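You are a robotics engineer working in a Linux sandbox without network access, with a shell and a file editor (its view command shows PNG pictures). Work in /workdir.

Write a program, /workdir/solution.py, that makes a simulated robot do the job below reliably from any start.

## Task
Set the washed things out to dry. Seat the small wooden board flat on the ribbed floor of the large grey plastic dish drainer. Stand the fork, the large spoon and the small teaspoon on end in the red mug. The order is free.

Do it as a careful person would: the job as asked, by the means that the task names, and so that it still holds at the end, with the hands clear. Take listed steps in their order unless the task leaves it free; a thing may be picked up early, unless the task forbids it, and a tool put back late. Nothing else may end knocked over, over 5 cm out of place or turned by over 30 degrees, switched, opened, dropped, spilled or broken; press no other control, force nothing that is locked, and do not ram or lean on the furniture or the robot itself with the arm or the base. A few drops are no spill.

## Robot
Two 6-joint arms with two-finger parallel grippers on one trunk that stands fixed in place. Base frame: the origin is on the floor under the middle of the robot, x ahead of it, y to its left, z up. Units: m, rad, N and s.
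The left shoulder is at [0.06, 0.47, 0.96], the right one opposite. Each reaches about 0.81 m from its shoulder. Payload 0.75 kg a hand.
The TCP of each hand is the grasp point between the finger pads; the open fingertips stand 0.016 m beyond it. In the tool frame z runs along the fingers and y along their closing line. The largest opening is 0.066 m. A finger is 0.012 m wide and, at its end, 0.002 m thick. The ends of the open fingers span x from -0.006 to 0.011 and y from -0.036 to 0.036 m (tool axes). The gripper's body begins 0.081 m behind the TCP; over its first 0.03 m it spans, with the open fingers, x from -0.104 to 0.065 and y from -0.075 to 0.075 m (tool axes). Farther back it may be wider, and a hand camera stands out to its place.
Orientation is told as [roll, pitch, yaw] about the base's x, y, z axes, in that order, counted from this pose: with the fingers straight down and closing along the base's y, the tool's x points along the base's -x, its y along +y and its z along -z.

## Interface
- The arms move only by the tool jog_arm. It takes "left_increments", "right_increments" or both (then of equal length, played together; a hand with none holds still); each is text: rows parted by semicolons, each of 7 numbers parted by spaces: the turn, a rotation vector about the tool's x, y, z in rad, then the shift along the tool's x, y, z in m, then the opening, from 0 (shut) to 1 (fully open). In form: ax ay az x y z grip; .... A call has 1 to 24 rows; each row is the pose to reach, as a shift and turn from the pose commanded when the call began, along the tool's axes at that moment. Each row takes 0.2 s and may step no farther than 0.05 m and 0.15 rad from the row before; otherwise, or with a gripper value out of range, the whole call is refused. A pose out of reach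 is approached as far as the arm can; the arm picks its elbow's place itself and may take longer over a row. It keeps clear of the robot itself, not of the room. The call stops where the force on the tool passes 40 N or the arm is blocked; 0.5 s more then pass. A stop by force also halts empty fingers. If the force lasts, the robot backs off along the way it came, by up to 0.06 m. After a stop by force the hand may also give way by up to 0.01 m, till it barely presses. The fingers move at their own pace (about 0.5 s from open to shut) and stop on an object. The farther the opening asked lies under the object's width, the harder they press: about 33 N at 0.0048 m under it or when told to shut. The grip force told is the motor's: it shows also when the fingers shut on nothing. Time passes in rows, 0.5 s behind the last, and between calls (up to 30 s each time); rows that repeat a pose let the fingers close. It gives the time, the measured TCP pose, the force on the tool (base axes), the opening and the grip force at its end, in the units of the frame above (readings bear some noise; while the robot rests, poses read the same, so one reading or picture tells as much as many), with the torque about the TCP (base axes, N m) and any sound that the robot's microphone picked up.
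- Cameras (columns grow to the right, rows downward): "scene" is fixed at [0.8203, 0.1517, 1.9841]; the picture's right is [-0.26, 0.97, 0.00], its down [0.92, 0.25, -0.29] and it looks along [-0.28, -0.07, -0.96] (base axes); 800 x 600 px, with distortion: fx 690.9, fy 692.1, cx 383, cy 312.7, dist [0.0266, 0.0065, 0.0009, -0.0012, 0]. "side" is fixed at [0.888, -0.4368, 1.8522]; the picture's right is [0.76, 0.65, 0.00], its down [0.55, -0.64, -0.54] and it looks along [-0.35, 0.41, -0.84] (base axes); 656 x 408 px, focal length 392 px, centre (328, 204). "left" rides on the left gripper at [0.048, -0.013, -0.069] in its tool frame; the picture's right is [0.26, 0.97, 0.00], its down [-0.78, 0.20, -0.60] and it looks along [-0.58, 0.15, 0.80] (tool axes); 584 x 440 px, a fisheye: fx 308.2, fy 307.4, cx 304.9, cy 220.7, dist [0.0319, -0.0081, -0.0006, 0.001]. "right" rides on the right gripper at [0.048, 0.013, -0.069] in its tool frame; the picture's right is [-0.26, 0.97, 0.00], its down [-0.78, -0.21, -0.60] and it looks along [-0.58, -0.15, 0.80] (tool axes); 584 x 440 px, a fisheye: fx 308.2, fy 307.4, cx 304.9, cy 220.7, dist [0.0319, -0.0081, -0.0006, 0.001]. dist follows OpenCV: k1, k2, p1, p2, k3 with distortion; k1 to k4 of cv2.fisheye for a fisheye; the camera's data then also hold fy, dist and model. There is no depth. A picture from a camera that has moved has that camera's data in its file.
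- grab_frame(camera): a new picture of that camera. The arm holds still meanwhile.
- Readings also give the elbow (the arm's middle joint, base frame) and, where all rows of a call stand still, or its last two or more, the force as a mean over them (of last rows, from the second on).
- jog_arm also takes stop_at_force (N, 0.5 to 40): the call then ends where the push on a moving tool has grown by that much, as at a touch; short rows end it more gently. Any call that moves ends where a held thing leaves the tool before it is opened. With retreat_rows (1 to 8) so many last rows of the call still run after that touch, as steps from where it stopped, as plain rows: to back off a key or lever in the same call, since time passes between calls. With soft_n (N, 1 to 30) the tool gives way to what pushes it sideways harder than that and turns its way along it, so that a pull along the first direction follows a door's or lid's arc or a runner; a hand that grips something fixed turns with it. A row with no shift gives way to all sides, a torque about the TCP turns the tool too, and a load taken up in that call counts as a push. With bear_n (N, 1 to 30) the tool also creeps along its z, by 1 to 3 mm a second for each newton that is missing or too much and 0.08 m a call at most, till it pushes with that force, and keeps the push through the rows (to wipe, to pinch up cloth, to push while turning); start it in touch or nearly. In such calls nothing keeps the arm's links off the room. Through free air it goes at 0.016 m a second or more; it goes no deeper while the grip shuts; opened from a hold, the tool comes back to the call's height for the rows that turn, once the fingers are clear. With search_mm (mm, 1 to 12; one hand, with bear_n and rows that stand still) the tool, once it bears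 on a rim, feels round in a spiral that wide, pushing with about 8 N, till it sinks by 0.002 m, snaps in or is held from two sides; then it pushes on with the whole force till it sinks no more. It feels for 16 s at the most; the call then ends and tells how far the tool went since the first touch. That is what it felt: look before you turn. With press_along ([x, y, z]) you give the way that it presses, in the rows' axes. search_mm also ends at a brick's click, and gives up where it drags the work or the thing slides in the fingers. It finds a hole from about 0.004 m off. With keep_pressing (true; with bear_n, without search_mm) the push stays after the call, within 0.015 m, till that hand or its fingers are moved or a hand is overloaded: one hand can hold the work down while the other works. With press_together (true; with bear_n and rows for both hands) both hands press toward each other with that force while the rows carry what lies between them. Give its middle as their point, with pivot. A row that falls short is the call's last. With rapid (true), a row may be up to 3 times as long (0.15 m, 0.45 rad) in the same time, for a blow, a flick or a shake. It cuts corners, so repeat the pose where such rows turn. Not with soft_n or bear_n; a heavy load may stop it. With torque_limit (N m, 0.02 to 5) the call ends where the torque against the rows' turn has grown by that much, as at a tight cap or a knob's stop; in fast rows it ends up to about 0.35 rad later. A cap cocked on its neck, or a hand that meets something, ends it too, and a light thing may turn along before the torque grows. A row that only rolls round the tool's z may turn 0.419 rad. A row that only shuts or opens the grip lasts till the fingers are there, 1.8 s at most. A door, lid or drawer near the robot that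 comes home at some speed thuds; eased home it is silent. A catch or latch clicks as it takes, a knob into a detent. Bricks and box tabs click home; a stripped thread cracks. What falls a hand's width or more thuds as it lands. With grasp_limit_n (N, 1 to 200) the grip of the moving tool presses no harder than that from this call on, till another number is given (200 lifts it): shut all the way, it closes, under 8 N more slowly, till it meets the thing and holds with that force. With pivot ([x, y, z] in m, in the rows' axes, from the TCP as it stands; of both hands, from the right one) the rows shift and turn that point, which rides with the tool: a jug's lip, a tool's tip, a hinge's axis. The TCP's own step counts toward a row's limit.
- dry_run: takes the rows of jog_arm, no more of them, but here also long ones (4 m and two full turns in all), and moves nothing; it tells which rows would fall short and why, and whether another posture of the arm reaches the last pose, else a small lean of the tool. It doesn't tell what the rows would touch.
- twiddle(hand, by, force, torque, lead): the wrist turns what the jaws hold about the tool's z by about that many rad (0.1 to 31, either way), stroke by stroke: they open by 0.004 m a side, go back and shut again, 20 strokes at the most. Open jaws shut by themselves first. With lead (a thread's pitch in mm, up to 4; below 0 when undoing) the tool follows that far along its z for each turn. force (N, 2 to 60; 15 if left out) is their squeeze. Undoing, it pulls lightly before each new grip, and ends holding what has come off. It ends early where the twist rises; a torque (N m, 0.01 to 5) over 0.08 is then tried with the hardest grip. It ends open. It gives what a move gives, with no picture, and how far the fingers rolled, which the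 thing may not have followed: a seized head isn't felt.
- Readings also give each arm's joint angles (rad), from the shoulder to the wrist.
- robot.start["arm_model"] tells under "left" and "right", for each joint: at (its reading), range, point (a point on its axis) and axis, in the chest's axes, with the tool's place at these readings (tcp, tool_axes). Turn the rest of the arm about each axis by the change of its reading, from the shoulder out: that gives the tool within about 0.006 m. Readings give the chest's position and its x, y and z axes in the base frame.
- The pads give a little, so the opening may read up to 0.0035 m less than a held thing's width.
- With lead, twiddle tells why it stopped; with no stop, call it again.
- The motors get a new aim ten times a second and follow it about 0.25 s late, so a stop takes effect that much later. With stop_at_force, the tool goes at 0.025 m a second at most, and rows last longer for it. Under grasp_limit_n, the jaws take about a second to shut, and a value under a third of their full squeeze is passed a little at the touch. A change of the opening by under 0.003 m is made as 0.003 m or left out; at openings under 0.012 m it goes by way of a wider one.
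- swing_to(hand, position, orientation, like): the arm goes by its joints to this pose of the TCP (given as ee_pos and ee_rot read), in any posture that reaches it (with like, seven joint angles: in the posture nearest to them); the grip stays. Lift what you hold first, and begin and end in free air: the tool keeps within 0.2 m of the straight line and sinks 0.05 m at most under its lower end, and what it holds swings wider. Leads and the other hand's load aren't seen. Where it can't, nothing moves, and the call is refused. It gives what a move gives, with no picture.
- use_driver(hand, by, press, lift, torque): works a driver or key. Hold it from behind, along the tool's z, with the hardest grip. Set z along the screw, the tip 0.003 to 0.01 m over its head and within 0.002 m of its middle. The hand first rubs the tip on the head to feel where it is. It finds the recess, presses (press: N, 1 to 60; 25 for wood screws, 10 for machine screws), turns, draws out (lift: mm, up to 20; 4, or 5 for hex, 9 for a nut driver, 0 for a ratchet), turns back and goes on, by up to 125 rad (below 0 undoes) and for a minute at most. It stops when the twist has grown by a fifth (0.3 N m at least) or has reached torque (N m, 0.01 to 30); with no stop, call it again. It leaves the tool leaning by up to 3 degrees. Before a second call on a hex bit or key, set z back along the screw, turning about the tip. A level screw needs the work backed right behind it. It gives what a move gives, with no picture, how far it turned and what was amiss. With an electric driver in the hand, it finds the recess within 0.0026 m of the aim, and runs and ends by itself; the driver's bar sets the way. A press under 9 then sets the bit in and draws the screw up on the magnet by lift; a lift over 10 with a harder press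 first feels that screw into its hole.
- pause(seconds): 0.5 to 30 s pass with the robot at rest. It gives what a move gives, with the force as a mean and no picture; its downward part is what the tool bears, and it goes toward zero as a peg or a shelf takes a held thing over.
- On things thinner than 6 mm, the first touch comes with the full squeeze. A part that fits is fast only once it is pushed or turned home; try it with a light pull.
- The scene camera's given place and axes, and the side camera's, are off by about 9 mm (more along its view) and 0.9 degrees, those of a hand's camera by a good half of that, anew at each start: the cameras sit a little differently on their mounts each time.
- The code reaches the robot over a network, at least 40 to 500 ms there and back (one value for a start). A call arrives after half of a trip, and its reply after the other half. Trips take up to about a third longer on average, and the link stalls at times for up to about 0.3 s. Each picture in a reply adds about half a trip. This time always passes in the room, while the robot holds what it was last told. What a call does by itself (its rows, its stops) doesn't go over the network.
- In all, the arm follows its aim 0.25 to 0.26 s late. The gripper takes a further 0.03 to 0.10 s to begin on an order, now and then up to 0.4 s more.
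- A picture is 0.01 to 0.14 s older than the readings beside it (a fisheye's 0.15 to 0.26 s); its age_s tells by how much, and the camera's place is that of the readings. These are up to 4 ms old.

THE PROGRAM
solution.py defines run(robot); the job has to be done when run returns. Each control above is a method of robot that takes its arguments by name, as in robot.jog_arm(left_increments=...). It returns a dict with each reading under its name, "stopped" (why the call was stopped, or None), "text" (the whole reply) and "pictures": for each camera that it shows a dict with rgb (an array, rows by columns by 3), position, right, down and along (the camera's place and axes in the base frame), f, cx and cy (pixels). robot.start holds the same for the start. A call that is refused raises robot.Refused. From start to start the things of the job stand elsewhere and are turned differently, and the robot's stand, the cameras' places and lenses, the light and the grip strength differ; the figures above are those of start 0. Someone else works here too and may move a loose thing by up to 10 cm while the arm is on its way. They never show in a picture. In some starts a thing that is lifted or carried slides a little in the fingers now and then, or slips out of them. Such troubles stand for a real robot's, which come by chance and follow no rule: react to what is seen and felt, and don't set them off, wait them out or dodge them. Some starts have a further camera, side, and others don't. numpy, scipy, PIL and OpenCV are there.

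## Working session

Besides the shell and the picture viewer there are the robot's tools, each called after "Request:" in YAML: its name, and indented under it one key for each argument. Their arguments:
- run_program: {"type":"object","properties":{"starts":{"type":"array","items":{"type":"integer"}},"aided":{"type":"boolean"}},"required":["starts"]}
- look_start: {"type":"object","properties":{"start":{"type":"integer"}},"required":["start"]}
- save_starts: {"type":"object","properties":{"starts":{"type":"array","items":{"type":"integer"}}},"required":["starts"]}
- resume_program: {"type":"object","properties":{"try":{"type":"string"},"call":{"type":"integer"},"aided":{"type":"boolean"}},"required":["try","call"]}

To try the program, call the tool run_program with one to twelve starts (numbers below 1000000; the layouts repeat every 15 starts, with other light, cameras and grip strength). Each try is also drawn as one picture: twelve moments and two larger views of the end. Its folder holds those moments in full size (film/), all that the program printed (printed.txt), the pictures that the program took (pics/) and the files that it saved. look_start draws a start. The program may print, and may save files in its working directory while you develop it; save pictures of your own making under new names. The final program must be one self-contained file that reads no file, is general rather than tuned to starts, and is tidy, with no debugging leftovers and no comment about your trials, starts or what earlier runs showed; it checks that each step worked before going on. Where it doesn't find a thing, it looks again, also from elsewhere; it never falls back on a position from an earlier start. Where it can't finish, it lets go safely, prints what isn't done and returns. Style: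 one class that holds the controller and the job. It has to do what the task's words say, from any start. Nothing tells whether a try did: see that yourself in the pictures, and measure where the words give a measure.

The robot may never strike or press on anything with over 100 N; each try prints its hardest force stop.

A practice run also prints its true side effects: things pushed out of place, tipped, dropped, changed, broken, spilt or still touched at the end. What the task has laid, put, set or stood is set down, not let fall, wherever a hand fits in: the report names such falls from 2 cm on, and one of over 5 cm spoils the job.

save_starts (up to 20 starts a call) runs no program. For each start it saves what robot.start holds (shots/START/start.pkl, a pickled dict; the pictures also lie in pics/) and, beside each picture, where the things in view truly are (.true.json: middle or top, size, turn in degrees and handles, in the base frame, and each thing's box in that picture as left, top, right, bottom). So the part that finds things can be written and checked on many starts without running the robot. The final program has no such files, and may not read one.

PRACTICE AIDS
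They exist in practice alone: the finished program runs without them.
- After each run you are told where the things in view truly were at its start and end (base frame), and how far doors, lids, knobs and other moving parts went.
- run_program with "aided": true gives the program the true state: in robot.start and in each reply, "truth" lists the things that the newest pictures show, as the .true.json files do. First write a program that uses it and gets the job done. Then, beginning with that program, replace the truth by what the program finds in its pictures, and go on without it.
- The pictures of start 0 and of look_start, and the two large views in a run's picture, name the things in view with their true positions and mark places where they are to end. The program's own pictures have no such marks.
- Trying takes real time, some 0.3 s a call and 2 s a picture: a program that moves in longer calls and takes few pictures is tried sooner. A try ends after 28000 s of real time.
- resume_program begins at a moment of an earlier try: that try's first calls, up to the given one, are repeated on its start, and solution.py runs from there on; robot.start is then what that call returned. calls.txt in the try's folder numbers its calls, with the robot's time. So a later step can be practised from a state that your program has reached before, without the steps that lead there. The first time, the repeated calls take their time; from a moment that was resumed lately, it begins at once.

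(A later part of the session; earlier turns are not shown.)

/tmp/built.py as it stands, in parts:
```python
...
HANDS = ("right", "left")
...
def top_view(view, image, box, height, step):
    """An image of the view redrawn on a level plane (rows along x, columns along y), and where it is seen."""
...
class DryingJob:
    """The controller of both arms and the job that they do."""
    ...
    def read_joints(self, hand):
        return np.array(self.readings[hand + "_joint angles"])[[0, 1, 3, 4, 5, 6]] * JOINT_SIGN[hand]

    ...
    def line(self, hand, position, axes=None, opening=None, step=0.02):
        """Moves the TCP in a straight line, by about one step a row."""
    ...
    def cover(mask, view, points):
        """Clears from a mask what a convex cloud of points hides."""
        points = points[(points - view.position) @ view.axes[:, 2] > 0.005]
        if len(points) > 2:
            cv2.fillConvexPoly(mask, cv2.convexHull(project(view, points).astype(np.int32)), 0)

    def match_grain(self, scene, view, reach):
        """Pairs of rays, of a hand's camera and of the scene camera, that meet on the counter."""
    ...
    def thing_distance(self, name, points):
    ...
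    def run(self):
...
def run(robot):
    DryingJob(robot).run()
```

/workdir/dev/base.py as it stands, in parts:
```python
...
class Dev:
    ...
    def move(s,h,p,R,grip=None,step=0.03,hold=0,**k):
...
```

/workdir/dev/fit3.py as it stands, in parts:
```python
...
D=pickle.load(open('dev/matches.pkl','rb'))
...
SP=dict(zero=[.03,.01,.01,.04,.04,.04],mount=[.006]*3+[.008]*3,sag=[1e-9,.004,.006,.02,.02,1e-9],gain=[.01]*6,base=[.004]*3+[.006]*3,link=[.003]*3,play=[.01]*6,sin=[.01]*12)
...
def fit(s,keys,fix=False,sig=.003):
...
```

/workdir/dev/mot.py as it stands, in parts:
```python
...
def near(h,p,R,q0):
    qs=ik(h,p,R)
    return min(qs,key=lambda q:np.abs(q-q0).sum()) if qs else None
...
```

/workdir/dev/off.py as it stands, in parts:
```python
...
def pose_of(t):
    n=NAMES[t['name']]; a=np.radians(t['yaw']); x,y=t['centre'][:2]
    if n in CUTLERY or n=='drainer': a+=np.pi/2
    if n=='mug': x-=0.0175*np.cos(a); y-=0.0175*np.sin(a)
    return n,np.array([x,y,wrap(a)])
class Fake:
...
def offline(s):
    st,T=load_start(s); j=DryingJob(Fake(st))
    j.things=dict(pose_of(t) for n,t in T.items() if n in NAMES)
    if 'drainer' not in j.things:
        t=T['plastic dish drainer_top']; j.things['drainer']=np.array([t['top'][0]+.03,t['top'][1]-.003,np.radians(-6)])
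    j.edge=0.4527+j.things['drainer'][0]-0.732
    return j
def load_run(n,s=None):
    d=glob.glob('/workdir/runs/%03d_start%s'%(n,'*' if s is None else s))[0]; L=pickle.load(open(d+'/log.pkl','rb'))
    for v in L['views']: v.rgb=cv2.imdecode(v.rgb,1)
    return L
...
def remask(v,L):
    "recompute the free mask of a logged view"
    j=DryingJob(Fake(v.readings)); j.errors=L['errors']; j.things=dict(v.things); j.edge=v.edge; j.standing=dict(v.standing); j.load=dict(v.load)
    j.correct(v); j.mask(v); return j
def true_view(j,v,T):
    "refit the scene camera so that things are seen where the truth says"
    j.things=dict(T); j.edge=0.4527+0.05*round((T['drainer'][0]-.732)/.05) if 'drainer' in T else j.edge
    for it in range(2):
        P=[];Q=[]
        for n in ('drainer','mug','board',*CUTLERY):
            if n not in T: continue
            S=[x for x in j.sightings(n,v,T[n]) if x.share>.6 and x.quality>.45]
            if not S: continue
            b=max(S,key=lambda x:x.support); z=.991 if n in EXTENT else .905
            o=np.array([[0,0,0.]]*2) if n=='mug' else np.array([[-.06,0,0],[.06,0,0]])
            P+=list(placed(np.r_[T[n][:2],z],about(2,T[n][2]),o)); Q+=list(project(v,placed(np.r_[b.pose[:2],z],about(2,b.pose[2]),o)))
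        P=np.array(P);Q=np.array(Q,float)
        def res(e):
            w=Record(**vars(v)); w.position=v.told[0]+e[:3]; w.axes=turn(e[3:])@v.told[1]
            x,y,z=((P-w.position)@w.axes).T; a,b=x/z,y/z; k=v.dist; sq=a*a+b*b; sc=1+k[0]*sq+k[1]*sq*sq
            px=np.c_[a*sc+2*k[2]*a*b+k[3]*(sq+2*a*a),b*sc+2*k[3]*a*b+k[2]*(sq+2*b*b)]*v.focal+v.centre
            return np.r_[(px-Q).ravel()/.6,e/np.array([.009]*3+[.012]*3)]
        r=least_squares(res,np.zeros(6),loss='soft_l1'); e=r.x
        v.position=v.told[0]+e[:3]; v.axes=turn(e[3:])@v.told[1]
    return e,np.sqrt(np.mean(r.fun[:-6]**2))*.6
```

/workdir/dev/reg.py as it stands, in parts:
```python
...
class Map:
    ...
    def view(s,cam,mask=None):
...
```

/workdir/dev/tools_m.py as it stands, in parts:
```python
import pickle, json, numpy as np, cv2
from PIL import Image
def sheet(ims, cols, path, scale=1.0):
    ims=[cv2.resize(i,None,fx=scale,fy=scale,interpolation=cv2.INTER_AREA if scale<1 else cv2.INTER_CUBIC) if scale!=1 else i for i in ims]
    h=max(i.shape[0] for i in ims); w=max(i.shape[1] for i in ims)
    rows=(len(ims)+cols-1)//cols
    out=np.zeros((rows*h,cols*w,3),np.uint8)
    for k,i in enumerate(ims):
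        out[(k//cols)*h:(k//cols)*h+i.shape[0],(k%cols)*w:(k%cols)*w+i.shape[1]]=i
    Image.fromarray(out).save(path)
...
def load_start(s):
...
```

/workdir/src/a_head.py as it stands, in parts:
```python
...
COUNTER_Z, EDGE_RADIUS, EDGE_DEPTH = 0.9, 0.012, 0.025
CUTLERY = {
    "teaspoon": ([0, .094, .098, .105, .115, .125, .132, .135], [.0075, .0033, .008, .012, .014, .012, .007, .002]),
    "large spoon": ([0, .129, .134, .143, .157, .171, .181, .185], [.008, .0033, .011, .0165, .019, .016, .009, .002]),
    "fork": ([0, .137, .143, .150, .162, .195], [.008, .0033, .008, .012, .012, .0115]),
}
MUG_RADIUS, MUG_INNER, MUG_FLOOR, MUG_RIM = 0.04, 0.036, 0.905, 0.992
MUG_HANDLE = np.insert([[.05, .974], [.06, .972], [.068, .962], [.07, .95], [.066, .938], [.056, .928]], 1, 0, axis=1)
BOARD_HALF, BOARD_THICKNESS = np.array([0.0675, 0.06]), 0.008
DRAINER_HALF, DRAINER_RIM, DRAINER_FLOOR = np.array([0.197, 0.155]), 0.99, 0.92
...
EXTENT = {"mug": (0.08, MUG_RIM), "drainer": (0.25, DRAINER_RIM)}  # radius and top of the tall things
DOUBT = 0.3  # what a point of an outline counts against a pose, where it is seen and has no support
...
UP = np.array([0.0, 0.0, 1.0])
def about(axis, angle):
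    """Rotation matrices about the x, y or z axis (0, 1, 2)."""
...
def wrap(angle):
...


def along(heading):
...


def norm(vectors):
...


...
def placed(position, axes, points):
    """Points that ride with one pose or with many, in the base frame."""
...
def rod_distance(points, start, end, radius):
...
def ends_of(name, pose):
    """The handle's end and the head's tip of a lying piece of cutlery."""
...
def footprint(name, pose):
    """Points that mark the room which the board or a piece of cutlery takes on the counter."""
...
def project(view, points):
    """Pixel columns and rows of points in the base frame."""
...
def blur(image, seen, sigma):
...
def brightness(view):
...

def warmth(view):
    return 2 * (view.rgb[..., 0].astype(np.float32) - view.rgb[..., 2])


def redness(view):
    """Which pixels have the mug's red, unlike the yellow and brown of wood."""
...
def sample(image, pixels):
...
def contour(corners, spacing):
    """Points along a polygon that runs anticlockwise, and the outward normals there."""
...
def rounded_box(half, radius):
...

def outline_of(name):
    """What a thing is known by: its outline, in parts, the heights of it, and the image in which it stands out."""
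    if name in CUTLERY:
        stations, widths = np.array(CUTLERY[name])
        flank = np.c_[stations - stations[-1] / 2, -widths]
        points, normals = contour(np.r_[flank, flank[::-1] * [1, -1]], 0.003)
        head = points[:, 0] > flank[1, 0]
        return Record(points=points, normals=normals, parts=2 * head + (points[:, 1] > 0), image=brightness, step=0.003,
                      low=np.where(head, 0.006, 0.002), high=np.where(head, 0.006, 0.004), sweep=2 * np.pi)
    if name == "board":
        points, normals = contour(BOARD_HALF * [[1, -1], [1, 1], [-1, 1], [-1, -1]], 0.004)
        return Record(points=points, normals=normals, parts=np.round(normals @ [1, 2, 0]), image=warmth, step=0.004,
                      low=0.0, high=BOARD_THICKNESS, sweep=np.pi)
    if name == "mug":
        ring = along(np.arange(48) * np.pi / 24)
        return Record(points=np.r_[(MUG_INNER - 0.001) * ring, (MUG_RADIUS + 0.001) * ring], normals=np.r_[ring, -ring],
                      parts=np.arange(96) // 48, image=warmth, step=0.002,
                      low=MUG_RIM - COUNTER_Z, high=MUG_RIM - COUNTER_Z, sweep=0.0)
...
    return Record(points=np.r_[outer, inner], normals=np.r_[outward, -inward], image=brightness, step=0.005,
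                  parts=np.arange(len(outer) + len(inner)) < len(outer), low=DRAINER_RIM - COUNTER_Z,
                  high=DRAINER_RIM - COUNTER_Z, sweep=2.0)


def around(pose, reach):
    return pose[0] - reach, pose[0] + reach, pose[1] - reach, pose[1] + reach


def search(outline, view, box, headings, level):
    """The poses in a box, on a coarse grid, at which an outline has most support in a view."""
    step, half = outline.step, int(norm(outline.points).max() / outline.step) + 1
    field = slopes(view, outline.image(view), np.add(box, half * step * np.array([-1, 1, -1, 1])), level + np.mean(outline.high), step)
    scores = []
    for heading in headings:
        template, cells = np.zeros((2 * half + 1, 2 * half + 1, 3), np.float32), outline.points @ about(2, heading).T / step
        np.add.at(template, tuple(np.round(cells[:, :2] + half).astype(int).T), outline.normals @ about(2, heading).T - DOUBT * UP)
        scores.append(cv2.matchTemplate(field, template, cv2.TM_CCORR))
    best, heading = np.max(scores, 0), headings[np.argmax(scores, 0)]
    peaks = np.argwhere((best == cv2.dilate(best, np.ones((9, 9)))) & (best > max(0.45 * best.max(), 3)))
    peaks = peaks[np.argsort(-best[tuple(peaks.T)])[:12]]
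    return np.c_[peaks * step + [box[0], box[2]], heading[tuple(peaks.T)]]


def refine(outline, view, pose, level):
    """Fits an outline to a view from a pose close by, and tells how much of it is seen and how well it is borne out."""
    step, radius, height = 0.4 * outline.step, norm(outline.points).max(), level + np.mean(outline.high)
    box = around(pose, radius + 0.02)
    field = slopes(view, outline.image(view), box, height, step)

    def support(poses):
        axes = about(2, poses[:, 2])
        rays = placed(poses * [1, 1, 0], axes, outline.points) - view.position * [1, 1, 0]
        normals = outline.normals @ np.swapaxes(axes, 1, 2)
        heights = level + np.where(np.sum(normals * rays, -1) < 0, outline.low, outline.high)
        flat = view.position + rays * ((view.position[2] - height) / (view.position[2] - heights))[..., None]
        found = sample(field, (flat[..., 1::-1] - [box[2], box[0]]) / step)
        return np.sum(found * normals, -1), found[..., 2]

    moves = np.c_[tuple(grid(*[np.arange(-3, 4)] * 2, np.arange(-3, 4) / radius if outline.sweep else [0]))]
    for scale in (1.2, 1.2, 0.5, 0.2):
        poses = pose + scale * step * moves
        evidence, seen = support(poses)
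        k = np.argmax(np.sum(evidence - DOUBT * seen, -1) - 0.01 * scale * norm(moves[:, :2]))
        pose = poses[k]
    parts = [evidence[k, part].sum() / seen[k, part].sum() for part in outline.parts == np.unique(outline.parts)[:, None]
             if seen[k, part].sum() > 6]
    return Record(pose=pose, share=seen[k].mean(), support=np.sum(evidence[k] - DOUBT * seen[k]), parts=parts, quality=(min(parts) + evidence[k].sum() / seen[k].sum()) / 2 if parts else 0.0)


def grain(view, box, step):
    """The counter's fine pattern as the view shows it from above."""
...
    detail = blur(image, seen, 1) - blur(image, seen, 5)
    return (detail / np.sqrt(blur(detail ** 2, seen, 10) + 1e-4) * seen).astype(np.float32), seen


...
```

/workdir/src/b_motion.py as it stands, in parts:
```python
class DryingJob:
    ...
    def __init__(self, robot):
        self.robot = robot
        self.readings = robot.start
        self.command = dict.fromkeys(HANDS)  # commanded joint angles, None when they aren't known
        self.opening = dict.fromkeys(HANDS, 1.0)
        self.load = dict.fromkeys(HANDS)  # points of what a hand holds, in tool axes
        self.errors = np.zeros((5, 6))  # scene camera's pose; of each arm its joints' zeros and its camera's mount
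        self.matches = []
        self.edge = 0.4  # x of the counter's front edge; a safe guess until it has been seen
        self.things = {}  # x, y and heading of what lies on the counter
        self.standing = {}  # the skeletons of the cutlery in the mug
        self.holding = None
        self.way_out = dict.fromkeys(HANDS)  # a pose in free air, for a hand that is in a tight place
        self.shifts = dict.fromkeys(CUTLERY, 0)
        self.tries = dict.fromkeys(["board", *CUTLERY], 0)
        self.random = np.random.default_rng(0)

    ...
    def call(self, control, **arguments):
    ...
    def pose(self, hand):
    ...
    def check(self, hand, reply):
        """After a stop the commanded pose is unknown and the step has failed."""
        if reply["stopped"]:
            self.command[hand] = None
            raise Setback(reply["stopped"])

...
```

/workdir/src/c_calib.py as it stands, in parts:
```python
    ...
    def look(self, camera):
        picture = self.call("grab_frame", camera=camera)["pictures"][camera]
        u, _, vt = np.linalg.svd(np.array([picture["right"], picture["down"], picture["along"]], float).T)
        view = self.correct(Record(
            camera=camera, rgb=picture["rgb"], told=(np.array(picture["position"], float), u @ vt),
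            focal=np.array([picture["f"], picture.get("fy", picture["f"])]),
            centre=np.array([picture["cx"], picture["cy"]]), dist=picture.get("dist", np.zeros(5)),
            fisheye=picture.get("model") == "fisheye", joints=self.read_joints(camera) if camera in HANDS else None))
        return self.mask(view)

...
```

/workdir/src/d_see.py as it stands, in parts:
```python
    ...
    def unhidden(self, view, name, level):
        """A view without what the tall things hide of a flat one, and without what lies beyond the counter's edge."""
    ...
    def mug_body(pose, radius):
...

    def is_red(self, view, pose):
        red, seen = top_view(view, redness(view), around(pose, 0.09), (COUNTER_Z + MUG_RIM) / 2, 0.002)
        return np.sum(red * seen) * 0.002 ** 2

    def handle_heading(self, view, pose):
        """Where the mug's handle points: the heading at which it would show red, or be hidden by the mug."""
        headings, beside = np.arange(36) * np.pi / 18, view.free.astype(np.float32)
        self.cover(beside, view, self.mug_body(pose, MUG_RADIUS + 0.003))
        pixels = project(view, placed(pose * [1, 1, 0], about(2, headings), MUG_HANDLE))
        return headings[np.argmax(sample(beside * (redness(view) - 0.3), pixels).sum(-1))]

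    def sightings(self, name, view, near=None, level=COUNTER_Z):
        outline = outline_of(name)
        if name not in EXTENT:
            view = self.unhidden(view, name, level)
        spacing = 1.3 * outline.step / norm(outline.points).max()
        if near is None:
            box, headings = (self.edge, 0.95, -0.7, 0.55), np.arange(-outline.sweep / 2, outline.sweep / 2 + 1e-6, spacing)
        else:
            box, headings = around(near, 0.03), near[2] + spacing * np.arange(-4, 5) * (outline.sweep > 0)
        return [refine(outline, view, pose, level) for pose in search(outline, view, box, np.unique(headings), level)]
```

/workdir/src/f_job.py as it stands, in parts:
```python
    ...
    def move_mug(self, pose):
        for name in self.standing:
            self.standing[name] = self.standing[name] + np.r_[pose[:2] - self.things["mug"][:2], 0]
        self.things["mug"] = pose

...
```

```bash
cd /workdir; cat > t_.py <<'E'
import tools_m
import fit3
from fit3 import *
for r,s in [(18,0),(21,16),(21,17),(21,18),(21,20),(21,29)]:
    L=load_run(r,s); d=glob.glob('runs/%03d_start%d'%(r,s))[0]; ts=[float(l.split()[1]) for l in open(d+'/calls.txt')]
    ages=[];
    for v,a,b in D[s][1]:
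        k=v.n-2
        while L['log'][k][0]=='grab_frame': k-=1
        q0=DryingJob(Fake(L['log'][k][2])).read_joints(v.camera); v.dq=v.joints-q0
        ages.append(ts[v.n-1]-ts[v.n-2])
    print(s,'delay %.2f'%np.mean(ages),[json.load(open(f))['age_s'] for f in sorted(glob.glob(d+'/pics/0*_right.json'))[1:6]], np.abs(np.array([L['log'][v.n-1][2][v.camera+'_contact_force'] for v,_,_ in D[s][1]])).mean().round(1))
old=fit3.cam
SP['dir']=[.008]*6; SP['vel']=[.008]*6
def cam2(v,P):
    P=dict(P); P['zero']=P['zero']+P.get('dir',0)*np.tanh(v.dq/.03)+P.get('vel',0)*v.dq/np.abs(v.dq).max(); return old(v,P)
fit3.cam=cam2
for extra in (['dir'],['vel']):
    R=[fit(s,['zero','mount']+extra,sig=.005) for s in D]
    print(extra,np.round([r[0] for r in R],1),np.round([r[1] for r in R],1))
    for r in R: print('    ',*[(r[2][h][extra[0]]*57.3).round(2) for h in HANDS])
E
python t_.py
```

```text
0 delay 0.36 [0.182, 0.187, 0.181, 0.19, 0.187] 9.7
16 delay 0.26 [0.235, 0.222, 0.213, 0.24, 0.241] 9.7
17 delay 0.15 [0.26, 0.252, 0.241, 0.235, 0.255] 10.1
18 delay 0.11 [0.227, 0.196, 0.224, 0.203, 0.196] 9.2
20 delay 0.43 [0.174, 0.173, 0.189, 0.192, 0.178] 9.5
29 delay 0.09 [0.18, 0.198, 0.2, 0.189, 0.187] 9.4
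['dir'] [2.4 1.8 5.1 5.6 5.7 2.2] [4.3 5.7 5.7 4.4 5.2 8. ]
     [-0.07  0.08  0.05 -0.01 -0.05 -0.05] [-0.01  0.   -0.01  0.03 -0.03 -0.01]
     [ 0.01  0.03  0.01 -0.07 -0.05  0.04] [-0.02  0.11  0.08 -0.05 -0.09  0.03]
     [-0.27  0.   -0.07 -0.14 -0.34 -0.08] [-0.1  -0.25 -0.29 -0.07 -0.26 -0.03]
     [-0.15 -0.2  -0.2  -0.12 -0.05 -0.15] [-0.07 -0.19 -0.14 -0.09 -0.28  0.06]
     [-0.01 -0.07 -0.08  0.01 -0.05 -0.04] [ 0.21 -0.29  0.03 -0.03  0.08 -0.19]
     [-0.24 -0.09 -0.15 -0.2  -0.1  -0.16] [ 0.01 -0.08 -0.09 -0.13 -0.07  0.  ]
['vel'] [1.9 1.8 3.4 3.7 7.  2.6] [4.4 5.3 7.3 4.1 5.4 9.6]
     [-0.05 -0.04 -0.05 -0.09 -0.08 -0.05] [-0.06  0.16  0.12 -0.01  0.02 -0.02]
     [-0.02 -0.05 -0.06 -0.23 -0.1   0.03] [ 0.03  0.09  0.02 -0.06 -0.13  0.03]
     [-0.46 -0.24 -0.31 -0.67 -0.61 -0.24] [-0.25  0.2   0.07 -0.25 -0.19 -0.15]
     [-0.41 -0.62 -0.46 -0.6  -0.31 -0.38] [-0.22  0.31  0.23 -0.24 -0.15 -0.03]
     [-0.03 -0.03 -0.06  0.02 -0.11  0.01] [-0.01  1.08  1.55  0.18  0.44  0.03]
     [-0.39 -0.17 -0.26 -0.64 -0.21 -0.26] [-0.07 -0.17 -0.15 -0.23 -0.16 -0.06]
```

```bash
cd /workdir
cat > t_.py <<'E'
import tools_m
from off import *
L=load_run(21,20); V=[v for v in L['views'] if v.tag.startswith('calib')]
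for v in V: j=remask(v,L)
sc=V[0]; ims=[]; box=(0.46,1.05,-.8,.2); st=.002
ims.append(top_view(sc,sc.rgb,box,.9,st)[0])
for v in V[8:]:
    m=j.match_grain(sc,v,6); im,seen=top_view(v,v.rgb,box,.9,st); im=(im*np.where(seen,1.5,.4)[...,None]).clip(0,255).astype(np.uint8)
    def land(c,r): r=r@c.axes.T; return c.position[:2]+r[:,:2]*(.9-c.position[2])/r[:,2:]
    a,b=land(v,m[1]),land(sc,m[2])
    px=lambda p:(int((p[1]-box[2])/st),int((p[0]-box[0])/st))
    for p,q in zip(a,b): cv2.line(im,px(p),px(p+8*(q-p)),(0,255,0)); cv2.circle(im,px(p),2,(255,0,0),-1)
    ims.append(im)
sheet(ims,3,'/tmp/a.png',1.2)
E
python t_.py
```

```text
(no output)
```

View /tmp/a.png

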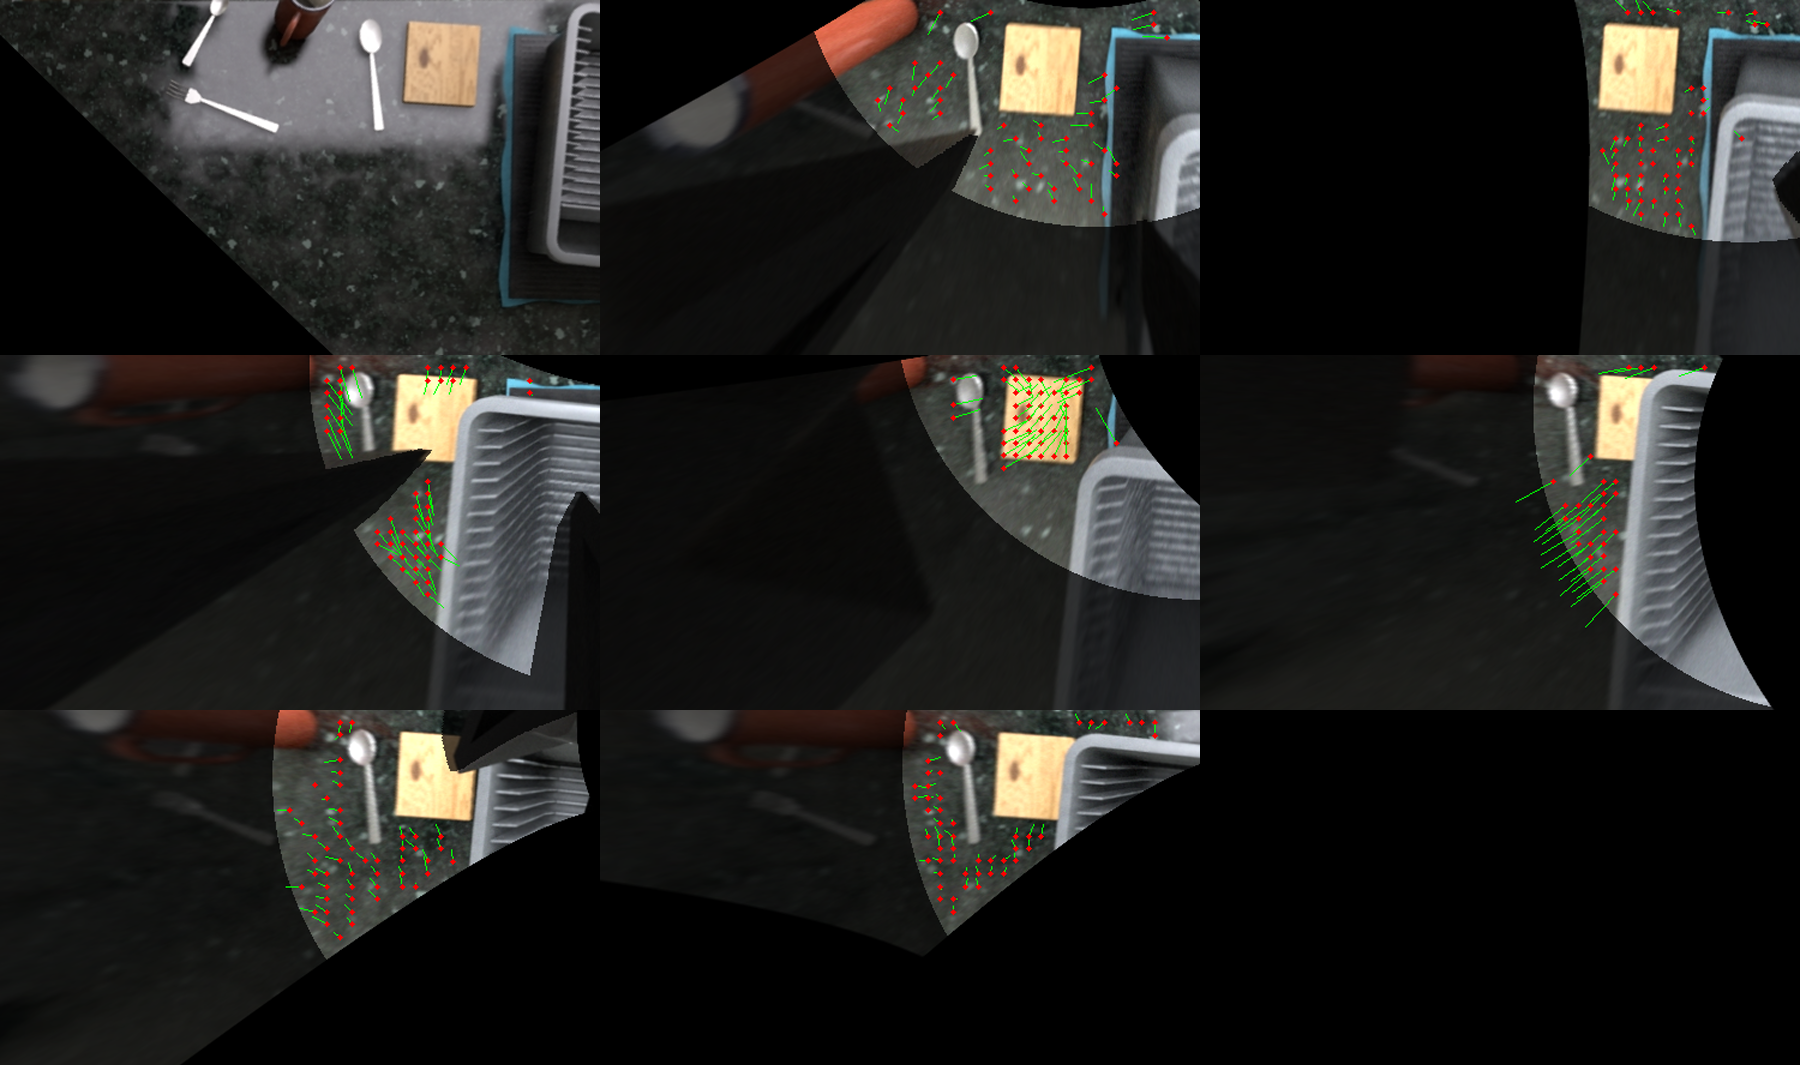

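```bash
cd /workdir; python - <<'E'
s=open('/workdir/src/a_head.py').read()
s=s.replace('''    image, seen = top_view(view, np.log(brightness(view) + 12), box, COUNTER_Z, step)
''','''    image, seen = top_view(view, np.log(brightness(view) + 12), box, COUNTER_Z, step)
    wood = cv2.blur(top_view(view, warmth(view), box, COUNTER_Z, step)[0], (5, 5)) > 90
    seen &= cv2.dilate(wood.astype(np.uint8), np.ones((7, 7))) == 0
''')
s=s.replace('''support=np.sum(evidence[k] - DOUBT * seen[k]), parts=parts, quality''','''support=np.sum(evidence[k] - DOUBT * seen[k]), parts=parts,
                  quality''')
open('/workdir/src/a_head.py','w').write(s)
s=open('/workdir/src/c_calib.py').read()
s=s.replace('''        picture = self.call("grab_frame", camera=camera)["pictures"][camera]
''','''        if camera in self.moved:  # a hand's camera is slow, and would show the last of the move
            self.moved.clear()
            self.call("pause", seconds=0.5)
        picture = self.call("grab_frame", camera=camera)["pictures"][camera]
''')
open('/workdir/src/c_calib.py','w').write(s)
s=open('/workdir/src/b_motion.py').read()
s=s.replace('''        """After a stop the commanded pose is unknown and the step has failed."""
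''','''        """Notes a move. After a stop the commanded pose is unknown and the step has failed."""
        self.moved = {hand}
''')
s=s.replace('''        self.opening = dict''','''        self.moved = set()  # the hand that has only just come to rest
        self.opening = dict''')
open('/workdir/src/b_motion.py','w').write(s)
s=open('/workdir/src/d_see.py').read()
s=s.replace("(self.edge, 0.95, -0.7, 0.55)","(self.edge, self.edge + 0.45, -0.7, 0.55 if name in (\"drainer\", \"board\") else 0.25)")
open('/workdir/src/d_see.py','w').write(s)
E
cat > dev/scenes.py <<'E'
import tools_m
from off import *
def scenes(shots=range(15),runs=[(18,0),(21,16),(21,17),(21,18),(21,20),(21,29)],every=2):
    for s in shots:
        j=offline(s); T=dict(j.things); v=j.look('scene'); true_view(j,v,T); yield 's%d'%s,j,v,T
    for r,s in runs:
        L=load_run(r,s); V=[v for v in L['views'] if v.tag.startswith('survey')]
        for v in V[::-1][::every]:
            j=remask(v,L); T=dict(pose_of(t) for n,t in v.truth.items() if n in EXTENT or t['centre'][2]<.915); yield 'r%d_%d'%(s,v.n),j,v,T
E
cat > t_.py <<'E'
import tools_m
from scenes import *
out=[]
for tag,j,v,T in scenes():
    j.things={}; 
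    for n in ('drainer','mug','board',*CUTLERY):
        S=j.sightings(n,v)
        for x in S:
            on=[m for m in T if (rod_distance(np.r_[x.pose[:2],.903],*ends_of(m,T[m]),0)<.035 if m in CUTLERY and n in CUTLERY else m==n and norm(x.pose[:2]-T[m][:2])<.02)]
            ok=n in T and norm(x.pose[:2]-T[n][:2])<.015 and (n in ('mug','board') or abs(wrap(x.pose[2]-T[n][2]))<.1)
            out.append((tag,n,'ok' if ok else 'on' if on else 'no',x,j.is_red(v,x.pose) if n=='mug' else 0))
        if n in T:
            if not any(o[0]==tag and o[1]==n and o[2]=='ok' for o in out): print('MISSING',tag,n)
            if n not in CUTLERY: j.things[n]=max(S,key=lambda x:x.support).pose
pickle.dump([(a,b,c,vars(d),e) for a,b,c,d,e in out],open('/tmp/out.pkl','wb'))
for n in ('drainer','mug','board',*CUTLERY):
    f=lambda o:'%s q%.2f s%.0f v%.2f%s'%(o[0],o[3].quality,o[3].support,o[3].share,' r%.1f'%(o[4]*1e4) if n=='mug' else '')
    ok={}
    for o in out:
        if o[1]==n and o[2]=='ok' and (o[0] not in ok or o[3].support>ok[o[0]][3].support): ok[o[0]]=o
    print(n,'worst q:',', '.join(f(o) for o in sorted(ok.values(),key=lambda o:o[3].quality)[:4]),'| s:',', '.join(f(o) for o in sorted(ok.values(),key=lambda o:o[3].support)[:3]))
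    no=[o for o in out if o[1]==n and o[2]=='no' and o[3].share>.5]
    print('   false q:',', '.join(f(o)+str(o[3].pose.round(2)) for o in sorted(no,key=lambda o:-o[3].quality)[:4]),'| s:',', '.join(f(o)+str(o[3].pose.round(2)) for o in sorted(no,key=lambda o:-o[3].support)[:3]))
E
time python t_.py
```

```text
MISSING s1 teaspoon
MISSING s9 teaspoon
drainer worst q: r17_183 q0.57 s76 v1.00, r17_94 q0.57 s77 v1.00, r17_120 q0.57 s77 v1.00, r17_55 q0.57 s77 v1.00 | s: r17_183 q0.57 s76 v1.00, r17_94 q0.57 s77 v1.00, r17_120 q0.57 s77 v1.00
   false q: s8 q0.64 s62 v0.65[ 0.8   0.36 -0.1 ], s14 q0.62 s63 v0.71[ 0.84  0.36 -0.1 ], s0 q0.60 s53 v0.64[ 0.79  0.31 -0.11], s8 q0.60 s60 v0.69[ 0.77  0.36 -0.1 ] | s: s6 q0.56 s64 v0.87[ 0.65  0.32 -0.11], s14 q0.62 s63 v0.71[ 0.84  0.36 -0.1 ], s8 q0.64 s62 v0.65[ 0.8   0.36 -0.1 ]
mug worst q: s1 q0.55 s25 v1.00 r99.4, s3 q0.56 s28 v1.00 r15.1, r20_183 q0.62 s33 v1.00 r33.5, r20_145 q0.62 s34 v1.00 r33.6 | s: s1 q0.55 s25 v1.00 r99.4, s3 q0.56 s28 v1.00 r15.1, r29_215 q0.62 s32 v1.00 r85.5
   false q:  | s: 
board worst q: r20_36 q0.77 s65 v1.00, s14 q0.81 s66 v0.83, s8 q0.82 s72 v1.00, r0_37 q0.82 s73 v1.00 | s: r17_55 q0.92 s50 v0.61, r18_52 q0.95 s50 v0.60, r0_65 q0.94 s51 v0.62
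   false q: r16_36 q0.90 s40 v0.55[ 0.59  0.22 -1.59], r16_79 q0.88 s39 v0.55[ 0.59  0.22 -1.59], r16_209 q0.88 s39 v0.55[ 0.59  0.22 -1.59], r16_127 q0.88 s39 v0.55[ 0.59  0.22 -1.59] | s: r16_36 q0.90 s40 v0.55[ 0.59  0.22 -1.59], s13 q0.42 s39 v0.58[ 0.59  0.22 -1.6 ], r16_79 q0.88 s39 v0.55[ 0.59  0.22 -1.59]
teaspoon worst q: r20_36 q0.55 s48 v1.00, r20_80 q0.63 s48 v0.89, s6 q0.71 s54 v0.96, s12 q0.78 s43 v0.75 | s: s12 q0.78 s43 v0.75, r20_80 q0.63 s48 v0.89, r20_36 q0.55 s48 v1.00
   false q: r29_215 q0.81 s36 v0.72[ 0.71 -0.37  2.09], r29_36 q0.66 s28 v0.72[ 0.44 -0.62 -3.15], s6 q0.50 s25 v0.89[ 0.61  0.14 -0.02], r16_36 q0.49 s27 v1.00[0.44 0.24 1.54] | s: r29_215 q0.81 s36 v0.72[ 0.71 -0.37  2.09], r20_183 q0.39 s33 v1.00[0.85 0.04 3.07], s11 q0.42 s33 v0.87[0.82 0.14 0.02]
large spoon worst q: s4 q0.48 s68 v1.00, s9 q0.58 s54 v0.82, r29_36 q0.59 s67 v1.00, s10 q0.60 s53 v0.81 | s: s10 q0.60 s53 v0.81, s9 q0.58 s54 v0.82, s8 q0.74 s55 v0.81
   false q: r29_215 q0.84 s51 v0.68[ 0.72 -0.38  2.09], r29_36 q0.63 s27 v0.51[ 0.41 -0.62 -3.14], r0_65 q0.57 s27 v0.56[0.84 0.15 0.06], s0 q0.57 s26 v0.55[0.85 0.14 0.05] | s: r29_215 q0.84 s51 v0.68[ 0.72 -0.38  2.09], s11 q0.38 s40 v1.00[0.7  0.14 3.08], r20_145 q0.37 s39 v1.00[0.85 0.04 3.07]
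fork worst q: s12 q0.55 s61 v0.97, r0_65 q0.58 s64 v0.78, r29_36 q0.58 s62 v1.00, r0_104 q0.59 s64 v0.78 | s: r29_123 q0.60 s46 v0.79, r29_79 q0.60 s46 v0.79, r29_150 q0.60 s47 v0.79
   false q: r29_215 q0.85 s56 v0.69[ 0.72 -0.39  2.09], s2 q0.79 s42 v0.54[ 0.47  0.15 -1.54], s6 q0.61 s39 v0.74[0.66 0.14 0.01], s2 q0.59 s47 v0.85[0.84 0.14 0.01] | s: r29_215 q0.85 s56 v0.69[ 0.72 -0.39  2.09], s11 q0.33 s47 v0.92[0.83 0.14 0.01], s2 q0.59 s47 v0.85[0.84 0.14 0.01]
real	3m19.783s
user	3m18.417s
sys	0m1.556s
```

```bash
cd /workdir; python - <<'E'
s=open('/workdir/src/a_head.py').read()
s=s.replace('''def warmth(view):''','''def whiteness(view):
    return cv2.min(cv2.min(view.rgb[..., 0], view.rgb[..., 1]), view.rgb[..., 2]).astype(np.float32)


def warmth(view):''')
s=s.replace("parts=2 * head + (points[:, 1] > 0), image=brightness","parts=2 * head + (points[:, 1] > 0), image=whiteness")
s=s.replace("0.45 * best.max()","0.35 * best.max()")
open('/workdir/src/a_head.py','w').write(s)
E
sed -i "s/for n in ('drainer','mug','board',\*CUTLERY):\$/&/; s/^for n in ('drainer','mug','board',\*CUTLERY):/for n in CUTLERY:/; s/no=\[o for o in out if o\[1\]==n and o\[2\]=='no'/no=[o for o in out if o[0]!='r29_215' and o[1]==n and o[2]=='no'/" t_.py; time python t_.py
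```

```text
MISSING s1 teaspoon
MISSING s9 teaspoon
teaspoon worst q: r20_36 q0.56 s49 v1.00, r20_80 q0.61 s48 v0.89, s6 q0.70 s53 v0.96, s12 q0.77 s43 v0.75 | s: s12 q0.77 s43 v0.75, r20_80 q0.61 s48 v0.89, r20_36 q0.56 s49 v1.00
   false q: r29_36 q0.67 s28 v0.72[ 0.44 -0.62 -3.15], r16_209 q0.54 s25 v0.65[ 0.46  0.12 -1.5 ], r16_127 q0.54 s25 v0.65[ 0.46  0.12 -1.5 ], r16_147 q0.54 s25 v0.65[ 0.46  0.12 -1.5 ] | s: r29_36 q0.67 s28 v0.72[ 0.44 -0.62 -3.15], r17_94 q0.49 s28 v0.82[0.47 0.01 1.52], r17_120 q0.50 s27 v0.82[0.47 0.01 1.52]
large spoon worst q: s10 q0.49 s48 v0.81, s4 q0.51 s69 v1.00, s9 q0.56 s53 v0.82, s5 q0.57 s67 v1.00 | s: s10 q0.49 s48 v0.81, s9 q0.56 s53 v0.82, s8 q0.70 s54 v0.81
   false q: s2 q0.78 s39 v0.54[ 0.47  0.16 -1.53], s2 q0.77 s38 v0.50[ 0.47  0.13 -1.53], s2 q0.71 s34 v0.52[ 0.46 -0.04  1.54], r29_36 q0.64 s28 v0.51[ 0.41 -0.62 -3.14] | s: s2 q0.78 s39 v0.54[ 0.47  0.16 -1.53], s2 q0.77 s38 v0.50[ 0.47  0.13 -1.53], s2 q0.48 s37 v0.71[ 0.47  0.22 -1.53]
fork worst q: s12 q0.54 s59 v0.97, r29_36 q0.58 s62 v1.00, r0_65 q0.58 s64 v0.78, r0_104 q0.59 s64 v0.78 | s: r29_79 q0.59 s46 v0.79, r29_150 q0.60 s46 v0.79, r29_123 q0.59 s46 v0.79
   false q: s2 q0.73 s40 v0.56[ 0.46  0.15 -1.53], s2 q0.68 s37 v0.54[ 0.46 -0.05  1.54], r16_209 q0.54 s36 v0.62[ 0.46  0.14 -1.52], r16_147 q0.54 s36 v0.62[ 0.46  0.14 -1.52] | s: s2 q0.73 s40 v0.56[ 0.46  0.15 -1.53], r17_183 q0.48 s39 v0.73[ 0.47 -0.02 -1.55], r17_120 q0.47 s39 v0.73[ 0.47 -0.02 -1.55]
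real	3m28.814s
user	3m27.371s
sys	0m1.624s
```

```bash
cd /workdir; sed -i 's/(self.edge, self.edge + 0.45/(self.edge + 0.02, self.edge + 0.45/' src/d_see.py; cat > t_.py <<'E'
import tools_m
from scenes import *
import cProfile,pstats
for tag,j,v,T in scenes([9],[]):
    j.things={n:T[n] for n in ('mug','board','drainer')}
    print(T['teaspoon'])
    cProfile.run("S=j.sightings('teaspoon',v)",'/tmp/p')
    for x in S+j.sightings('teaspoon',v,T['teaspoon']): print(x.pose,round(x.support),round(x.share,2),np.round(x.parts,2))
pstats.Stats('/tmp/p').sort_stats('tottime').print_stats(6)
E
python t_.py | cut -c1-150
```

```text
[ 0.497 -0.246  0.785]
[ 0.498 -0.447  1.245] 39 1.0 [0.77 0.77 0.55 0.54]
[ 0.528 -0.05  -0.012] 33 1.0 [0.78 0.8  0.33 0.24]
[ 0.492 -0.252 -2.463] 25 0.81 [0.81 0.45 0.64]
[ 0.482 -0.492 -1.963] 18 0.87 [0.85 0.19 0.58]
[ 0.491 -0.051 -3.075] 20 0.73 [0.33 0.86]
[ 0.52  -0.229  0.714] 14 1.0 [0.37 0.73 0.35 0.08]
[0.827 0.19  0.047] 20 1.0 [0.7  0.67 0.11 0.12]
[0.861 0.189 3.047] 15 1.0 [ 0.57  0.7  -0.03  0.19]
[0.702 0.192 3.067] 21 1.0 [0.73 0.71 0.04 0.13]
[ 0.498 -0.246  0.785] 30 0.88 [ 0.92  0.89  0.76 -0.42]
[ 0.525 -0.224  0.71 ] 14 1.0 [0.32 0.7  0.46 0.14]
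Wed Dec 30 07:56:59 2026    /tmp/p

         8703 function calls in 0.941 seconds

   Ordered by: internal time
   List reduced from 197 to 6 due to restriction <6>

   ncalls  tottime  percall  cumtime  percall filename:lineno(function)
      110    0.761    0.007    0.761    0.007 {matchTemplate}
      361    0.055    0.000    0.055    0.000 {method 'reduce' of 'numpy.ufunc' objects}
       36    0.035    0.001    0.085    0.002 /tmp/built.py:412(support)
       37    0.017    0.000    0.017    0.000 {method 'argmax' of 'numpy.ndarray' objects}
       38    0.011    0.000    0.011    0.000 /tmp/built.py:103(placed)
       56    0.008    0.000    0.008    0.000 {remap}
```

```bash
cd /workdir; python - <<'E'
s=open('/workdir/src/a_head.py').read()
s=s.replace("[:12]]","[:7]]")
s=s.replace('''        return np.sum(found * normals, -1), found[..., 2]''','''        evidence = np.sum(found * normals, -1)
        return np.maximum(evidence, -0.6 * evidence, where=outline.shaded, out=evidence), found[..., 2]''')
a=s.index('def outline_of(name):'); b=s.index('def around(')
s=s[:a]+'''def outline_of(name):
    """What a thing is known by: its outline, in parts, and the image in which it is brighter than what is around it.

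    Low and high are the heights of its near and far sides; where it is shaded, it may as well be darker.
    """
    if name in CUTLERY:
        stations, widths = np.array(CUTLERY[name])
        flank = np.c_[stations - stations[-1] / 2, -widths]
        points, normals = contour(np.r_[flank, flank[::-1] * [1, -1]], 0.003)
        head = points[:, 0] > flank[1, 0]
        return Record(points=points, normals=normals, parts=2 * head + (points[:, 1] > 0), image=whiteness, step=0.003,
                      low=np.where(head, 0.006, 0.002), high=np.where(head, 0.006, 0.004), shaded=head, sweep=2 * np.pi)
    if name == "board":
        points, normals = contour(BOARD_HALF * [[1, -1], [1, 1], [-1, 1], [-1, -1]], 0.004)
        return Record(points=points, normals=normals, parts=np.round(normals @ [1, 2, 0]), image=warmth, step=0.004,
                      low=0.0, high=BOARD_THICKNESS, shaded=False, sweep=np.pi)
    if name == "mug":
        ring, rim = along(np.arange(48) * np.pi / 24), MUG_RIM - COUNTER_Z
        return Record(points=np.r_[(MUG_INNER - 0.001) * ring, (MUG_RADIUS + 0.001) * ring], normals=np.r_[ring, -ring],
                      parts=np.arange(96) // 48, image=warmth, step=0.002, low=rim, high=rim, shaded=False, sweep=0.0)
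    (outer, outward), (inner, inward) = (contour(rounded_box(DRAINER_HALF - band, 0.034 - band), 0.01) for band in (0, 0.015))
    rim = DRAINER_RIM - COUNTER_Z
    return Record(points=np.r_[outer, inner], normals=np.r_[outward, -inward], parts=np.arange(len(outer) + len(inner)) < len(outer),
                  image=whiteness, step=0.005, low=rim, high=rim, shaded=False, sweep=2.0)


'''+s[b:]
open('/workdir/src/a_head.py','w').write(s)
s=open('/workdir/src/d_see.py').read()
s=s[:s.index('    def is_red(')]+'''    def handle_heading(self, view, pose):
        """Where the mug's handle points: the heading at which it would show red, or be hidden by the mug."""
        headings, beside = np.arange(36) * np.pi / 18, view.free.astype(np.float32)
        self.cover(beside, view, self.mug_body(pose, MUG_RADIUS + 0.003))
        pixels = project(view, placed(pose * [1, 1, 0], about(2, headings), MUG_HANDLE))
        return headings[np.argmax(sample(beside * (redness(view) - 0.3), pixels).sum(-1))]

    def is_likely(self, name, view, pose, level):
        """Whether what fits a thing's outline also has its colour, and isn't cutlery that sticks out of the mug."""
        if name == "mug":
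            red, seen = top_view(view, redness(view), around(pose, 0.09), (COUNTER_Z + MUG_RIM) / 2, 0.002)
            return np.sum(red * seen) > 12
        if name == "board":
            pixels = project(view, footprint(name, pose) + (level - COUNTER_Z) * UP)[None]
            return np.sum(sample(view.free * np.sign(warmth(view) - 80), pixels)) > 5
        if name in CUTLERY and self.standing:
            share = (view.position[2] - MUG_RIM) / (view.position[2] - COUNTER_Z)
            ends = view.position + (ends_of(name, pose) - view.position) * share
            return rod_distance(np.r_[self.things["mug"][:2], MUG_RIM], *ends, MUG_INNER) > 0
        return True

    def sightings(self, name, view, near=None, reach=0.03, level=COUNTER_Z):
        """The fits of a thing's outline, near a pose or anywhere on the counter; the best first."""
        outline = outline_of(name)
        if name not in EXTENT:
            view = self.unhidden(view, name, level)
        spacing = 1.3 * outline.step / norm(outline.points).max()
        if near is None:
            box = self.edge + 0.02, self.edge + 0.45, -0.7, 0.55 if name in ("drainer", "board") else 0.25
            headings = np.arange(-outline.sweep / 2, outline.sweep / 2 + 1e-6, spacing)
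        else:
            box, headings = around(near, reach), np.unique(near[2] + spacing * np.arange(-4, 5) * (outline.sweep > 0))
        groups = np.array_split(headings, 2 if near is None and name in CUTLERY else 1)
        fits = [refine(outline, view, pose, level) for group in groups for pose in search(outline, view, box, group, level)]
        if near is None:
            fits = [fit for fit in fits if fit.share > 0.55 and fit.support > 0.22 * len(outline.points)
                    and fit.pose[0] > box[0] and self.is_likely(name, view, fit.pose, level)]
        return sorted((fit for fit in fits if fit.quality > 0.45 and fit.support > 8), key=lambda fit: -fit.support)

    def spot(self, view, names):
        """Searches a view for these things, and notes where it finds them. One piece of cutlery can't be two."""
        for name in ("drainer", "mug", "board"):
            for fit in self.sightings(name, view)[:1] if name in names else ():
                if name == "mug":
                    self.move_mug(np.r_[fit.pose[:2], self.handle_heading(view, fit.pose)])
                else:
                    self.things[name] = fit.pose
                self.unseen.discard(name)
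        taken = self.things.keys() & CUTLERY.keys() - set(names)
        fits = [(name, fit) for name in CUTLERY if name in names for fit in self.sightings(name, view)]
        for name, fit in sorted(fits, key=lambda pair: -pair[1].support):
            shaft = np.linspace(*ends_of(name, fit.pose), 10)
            if name not in taken and all(np.sum(self.thing_distance(piece, shaft) < 0) < 4 for piece in taken):
                self.standing.pop(name, None)
                self.things[name] = fit.pose
                self.unseen.discard(name)
                taken.add(name)
'''
open('/workdir/src/d_see.py','w').write(s)
s=open('/workdir/src/f_job.py').read()
s=s.replace('''        for name in self.standing:
            self.standing[name] = self.standing[name] +''','''        for name in self.standing:
            self.standing[name] = self.standing[name] +''')
open('/workdir/src/f_job.py','w').write(s)
s=open('/workdir/src/b_motion.py').read()
s=s.replace('''        self.holding = None
''','''        self.unseen = set()
        self.holding = None
''')
open('/workdir/src/b_motion.py','w').write(s)
E
sed -i 's/j.sightings(n,v,T\[n\]) if/j.sightings(n,v,T[n]) if/' dev/off.py
cat > t_.py <<'E'
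import tools_m,sys
from scenes import *
part=int(sys.argv[1])
for tag,j,v,T in (scenes(range(15),[(18,0)]) if part else scenes([],[(21,16),(21,17),(21,18),(21,20),(21,29)])):
    j.edge=0.4527+0.05*round((T['drainer'][0]-.732)/.05)
    j.things={'mug':T['mug']} if j.standing else {}
    j.spot(v,['drainer','mug','board',*CUTLERY]); o=[]
    for n in T.keys()|j.things.keys():
        if n not in T: o.append('FALSE %s %s'%(n,j.things[n]))
        elif n not in j.things: o.append('MISS '+n)
        else:
            d=j.things[n]-T[n]; d[2]=wrap(2*d[2])/2 if n=='board' else wrap(d[2])
            if norm(d[:2])>(.004 if tag[0]=='s' else .011) or abs(d[2])>(.2 if n=='mug' else .04): o.append('%s %s'%(n,d))
    if o: print(tag,o)
print('done')
E
python t_.py 0 > /tmp/o0 2>&1 & python t_.py 1 >/tmp/o1 2>&1; wait; cat /tmp/o0 /tmp/o1
```

```text
r17_120 ['teaspoon [-0.005 -0.012 -0.007]']
r29_215 ['FALSE teaspoon [ 0.73  -0.402  2.089]', 'drainer [ 0.01  -0.006 -0.02 ]']
r29_150 ['drainer [ 0.01  -0.006 -0.02 ]']
r29_123 ['drainer [ 0.01  -0.006 -0.02 ]']
r29_79 ['drainer [ 0.01  -0.006 -0.02 ]']
r29_36 ['drainer [ 0.01  -0.006 -0.017]']
done
s1 ['MISS teaspoon']
done
```

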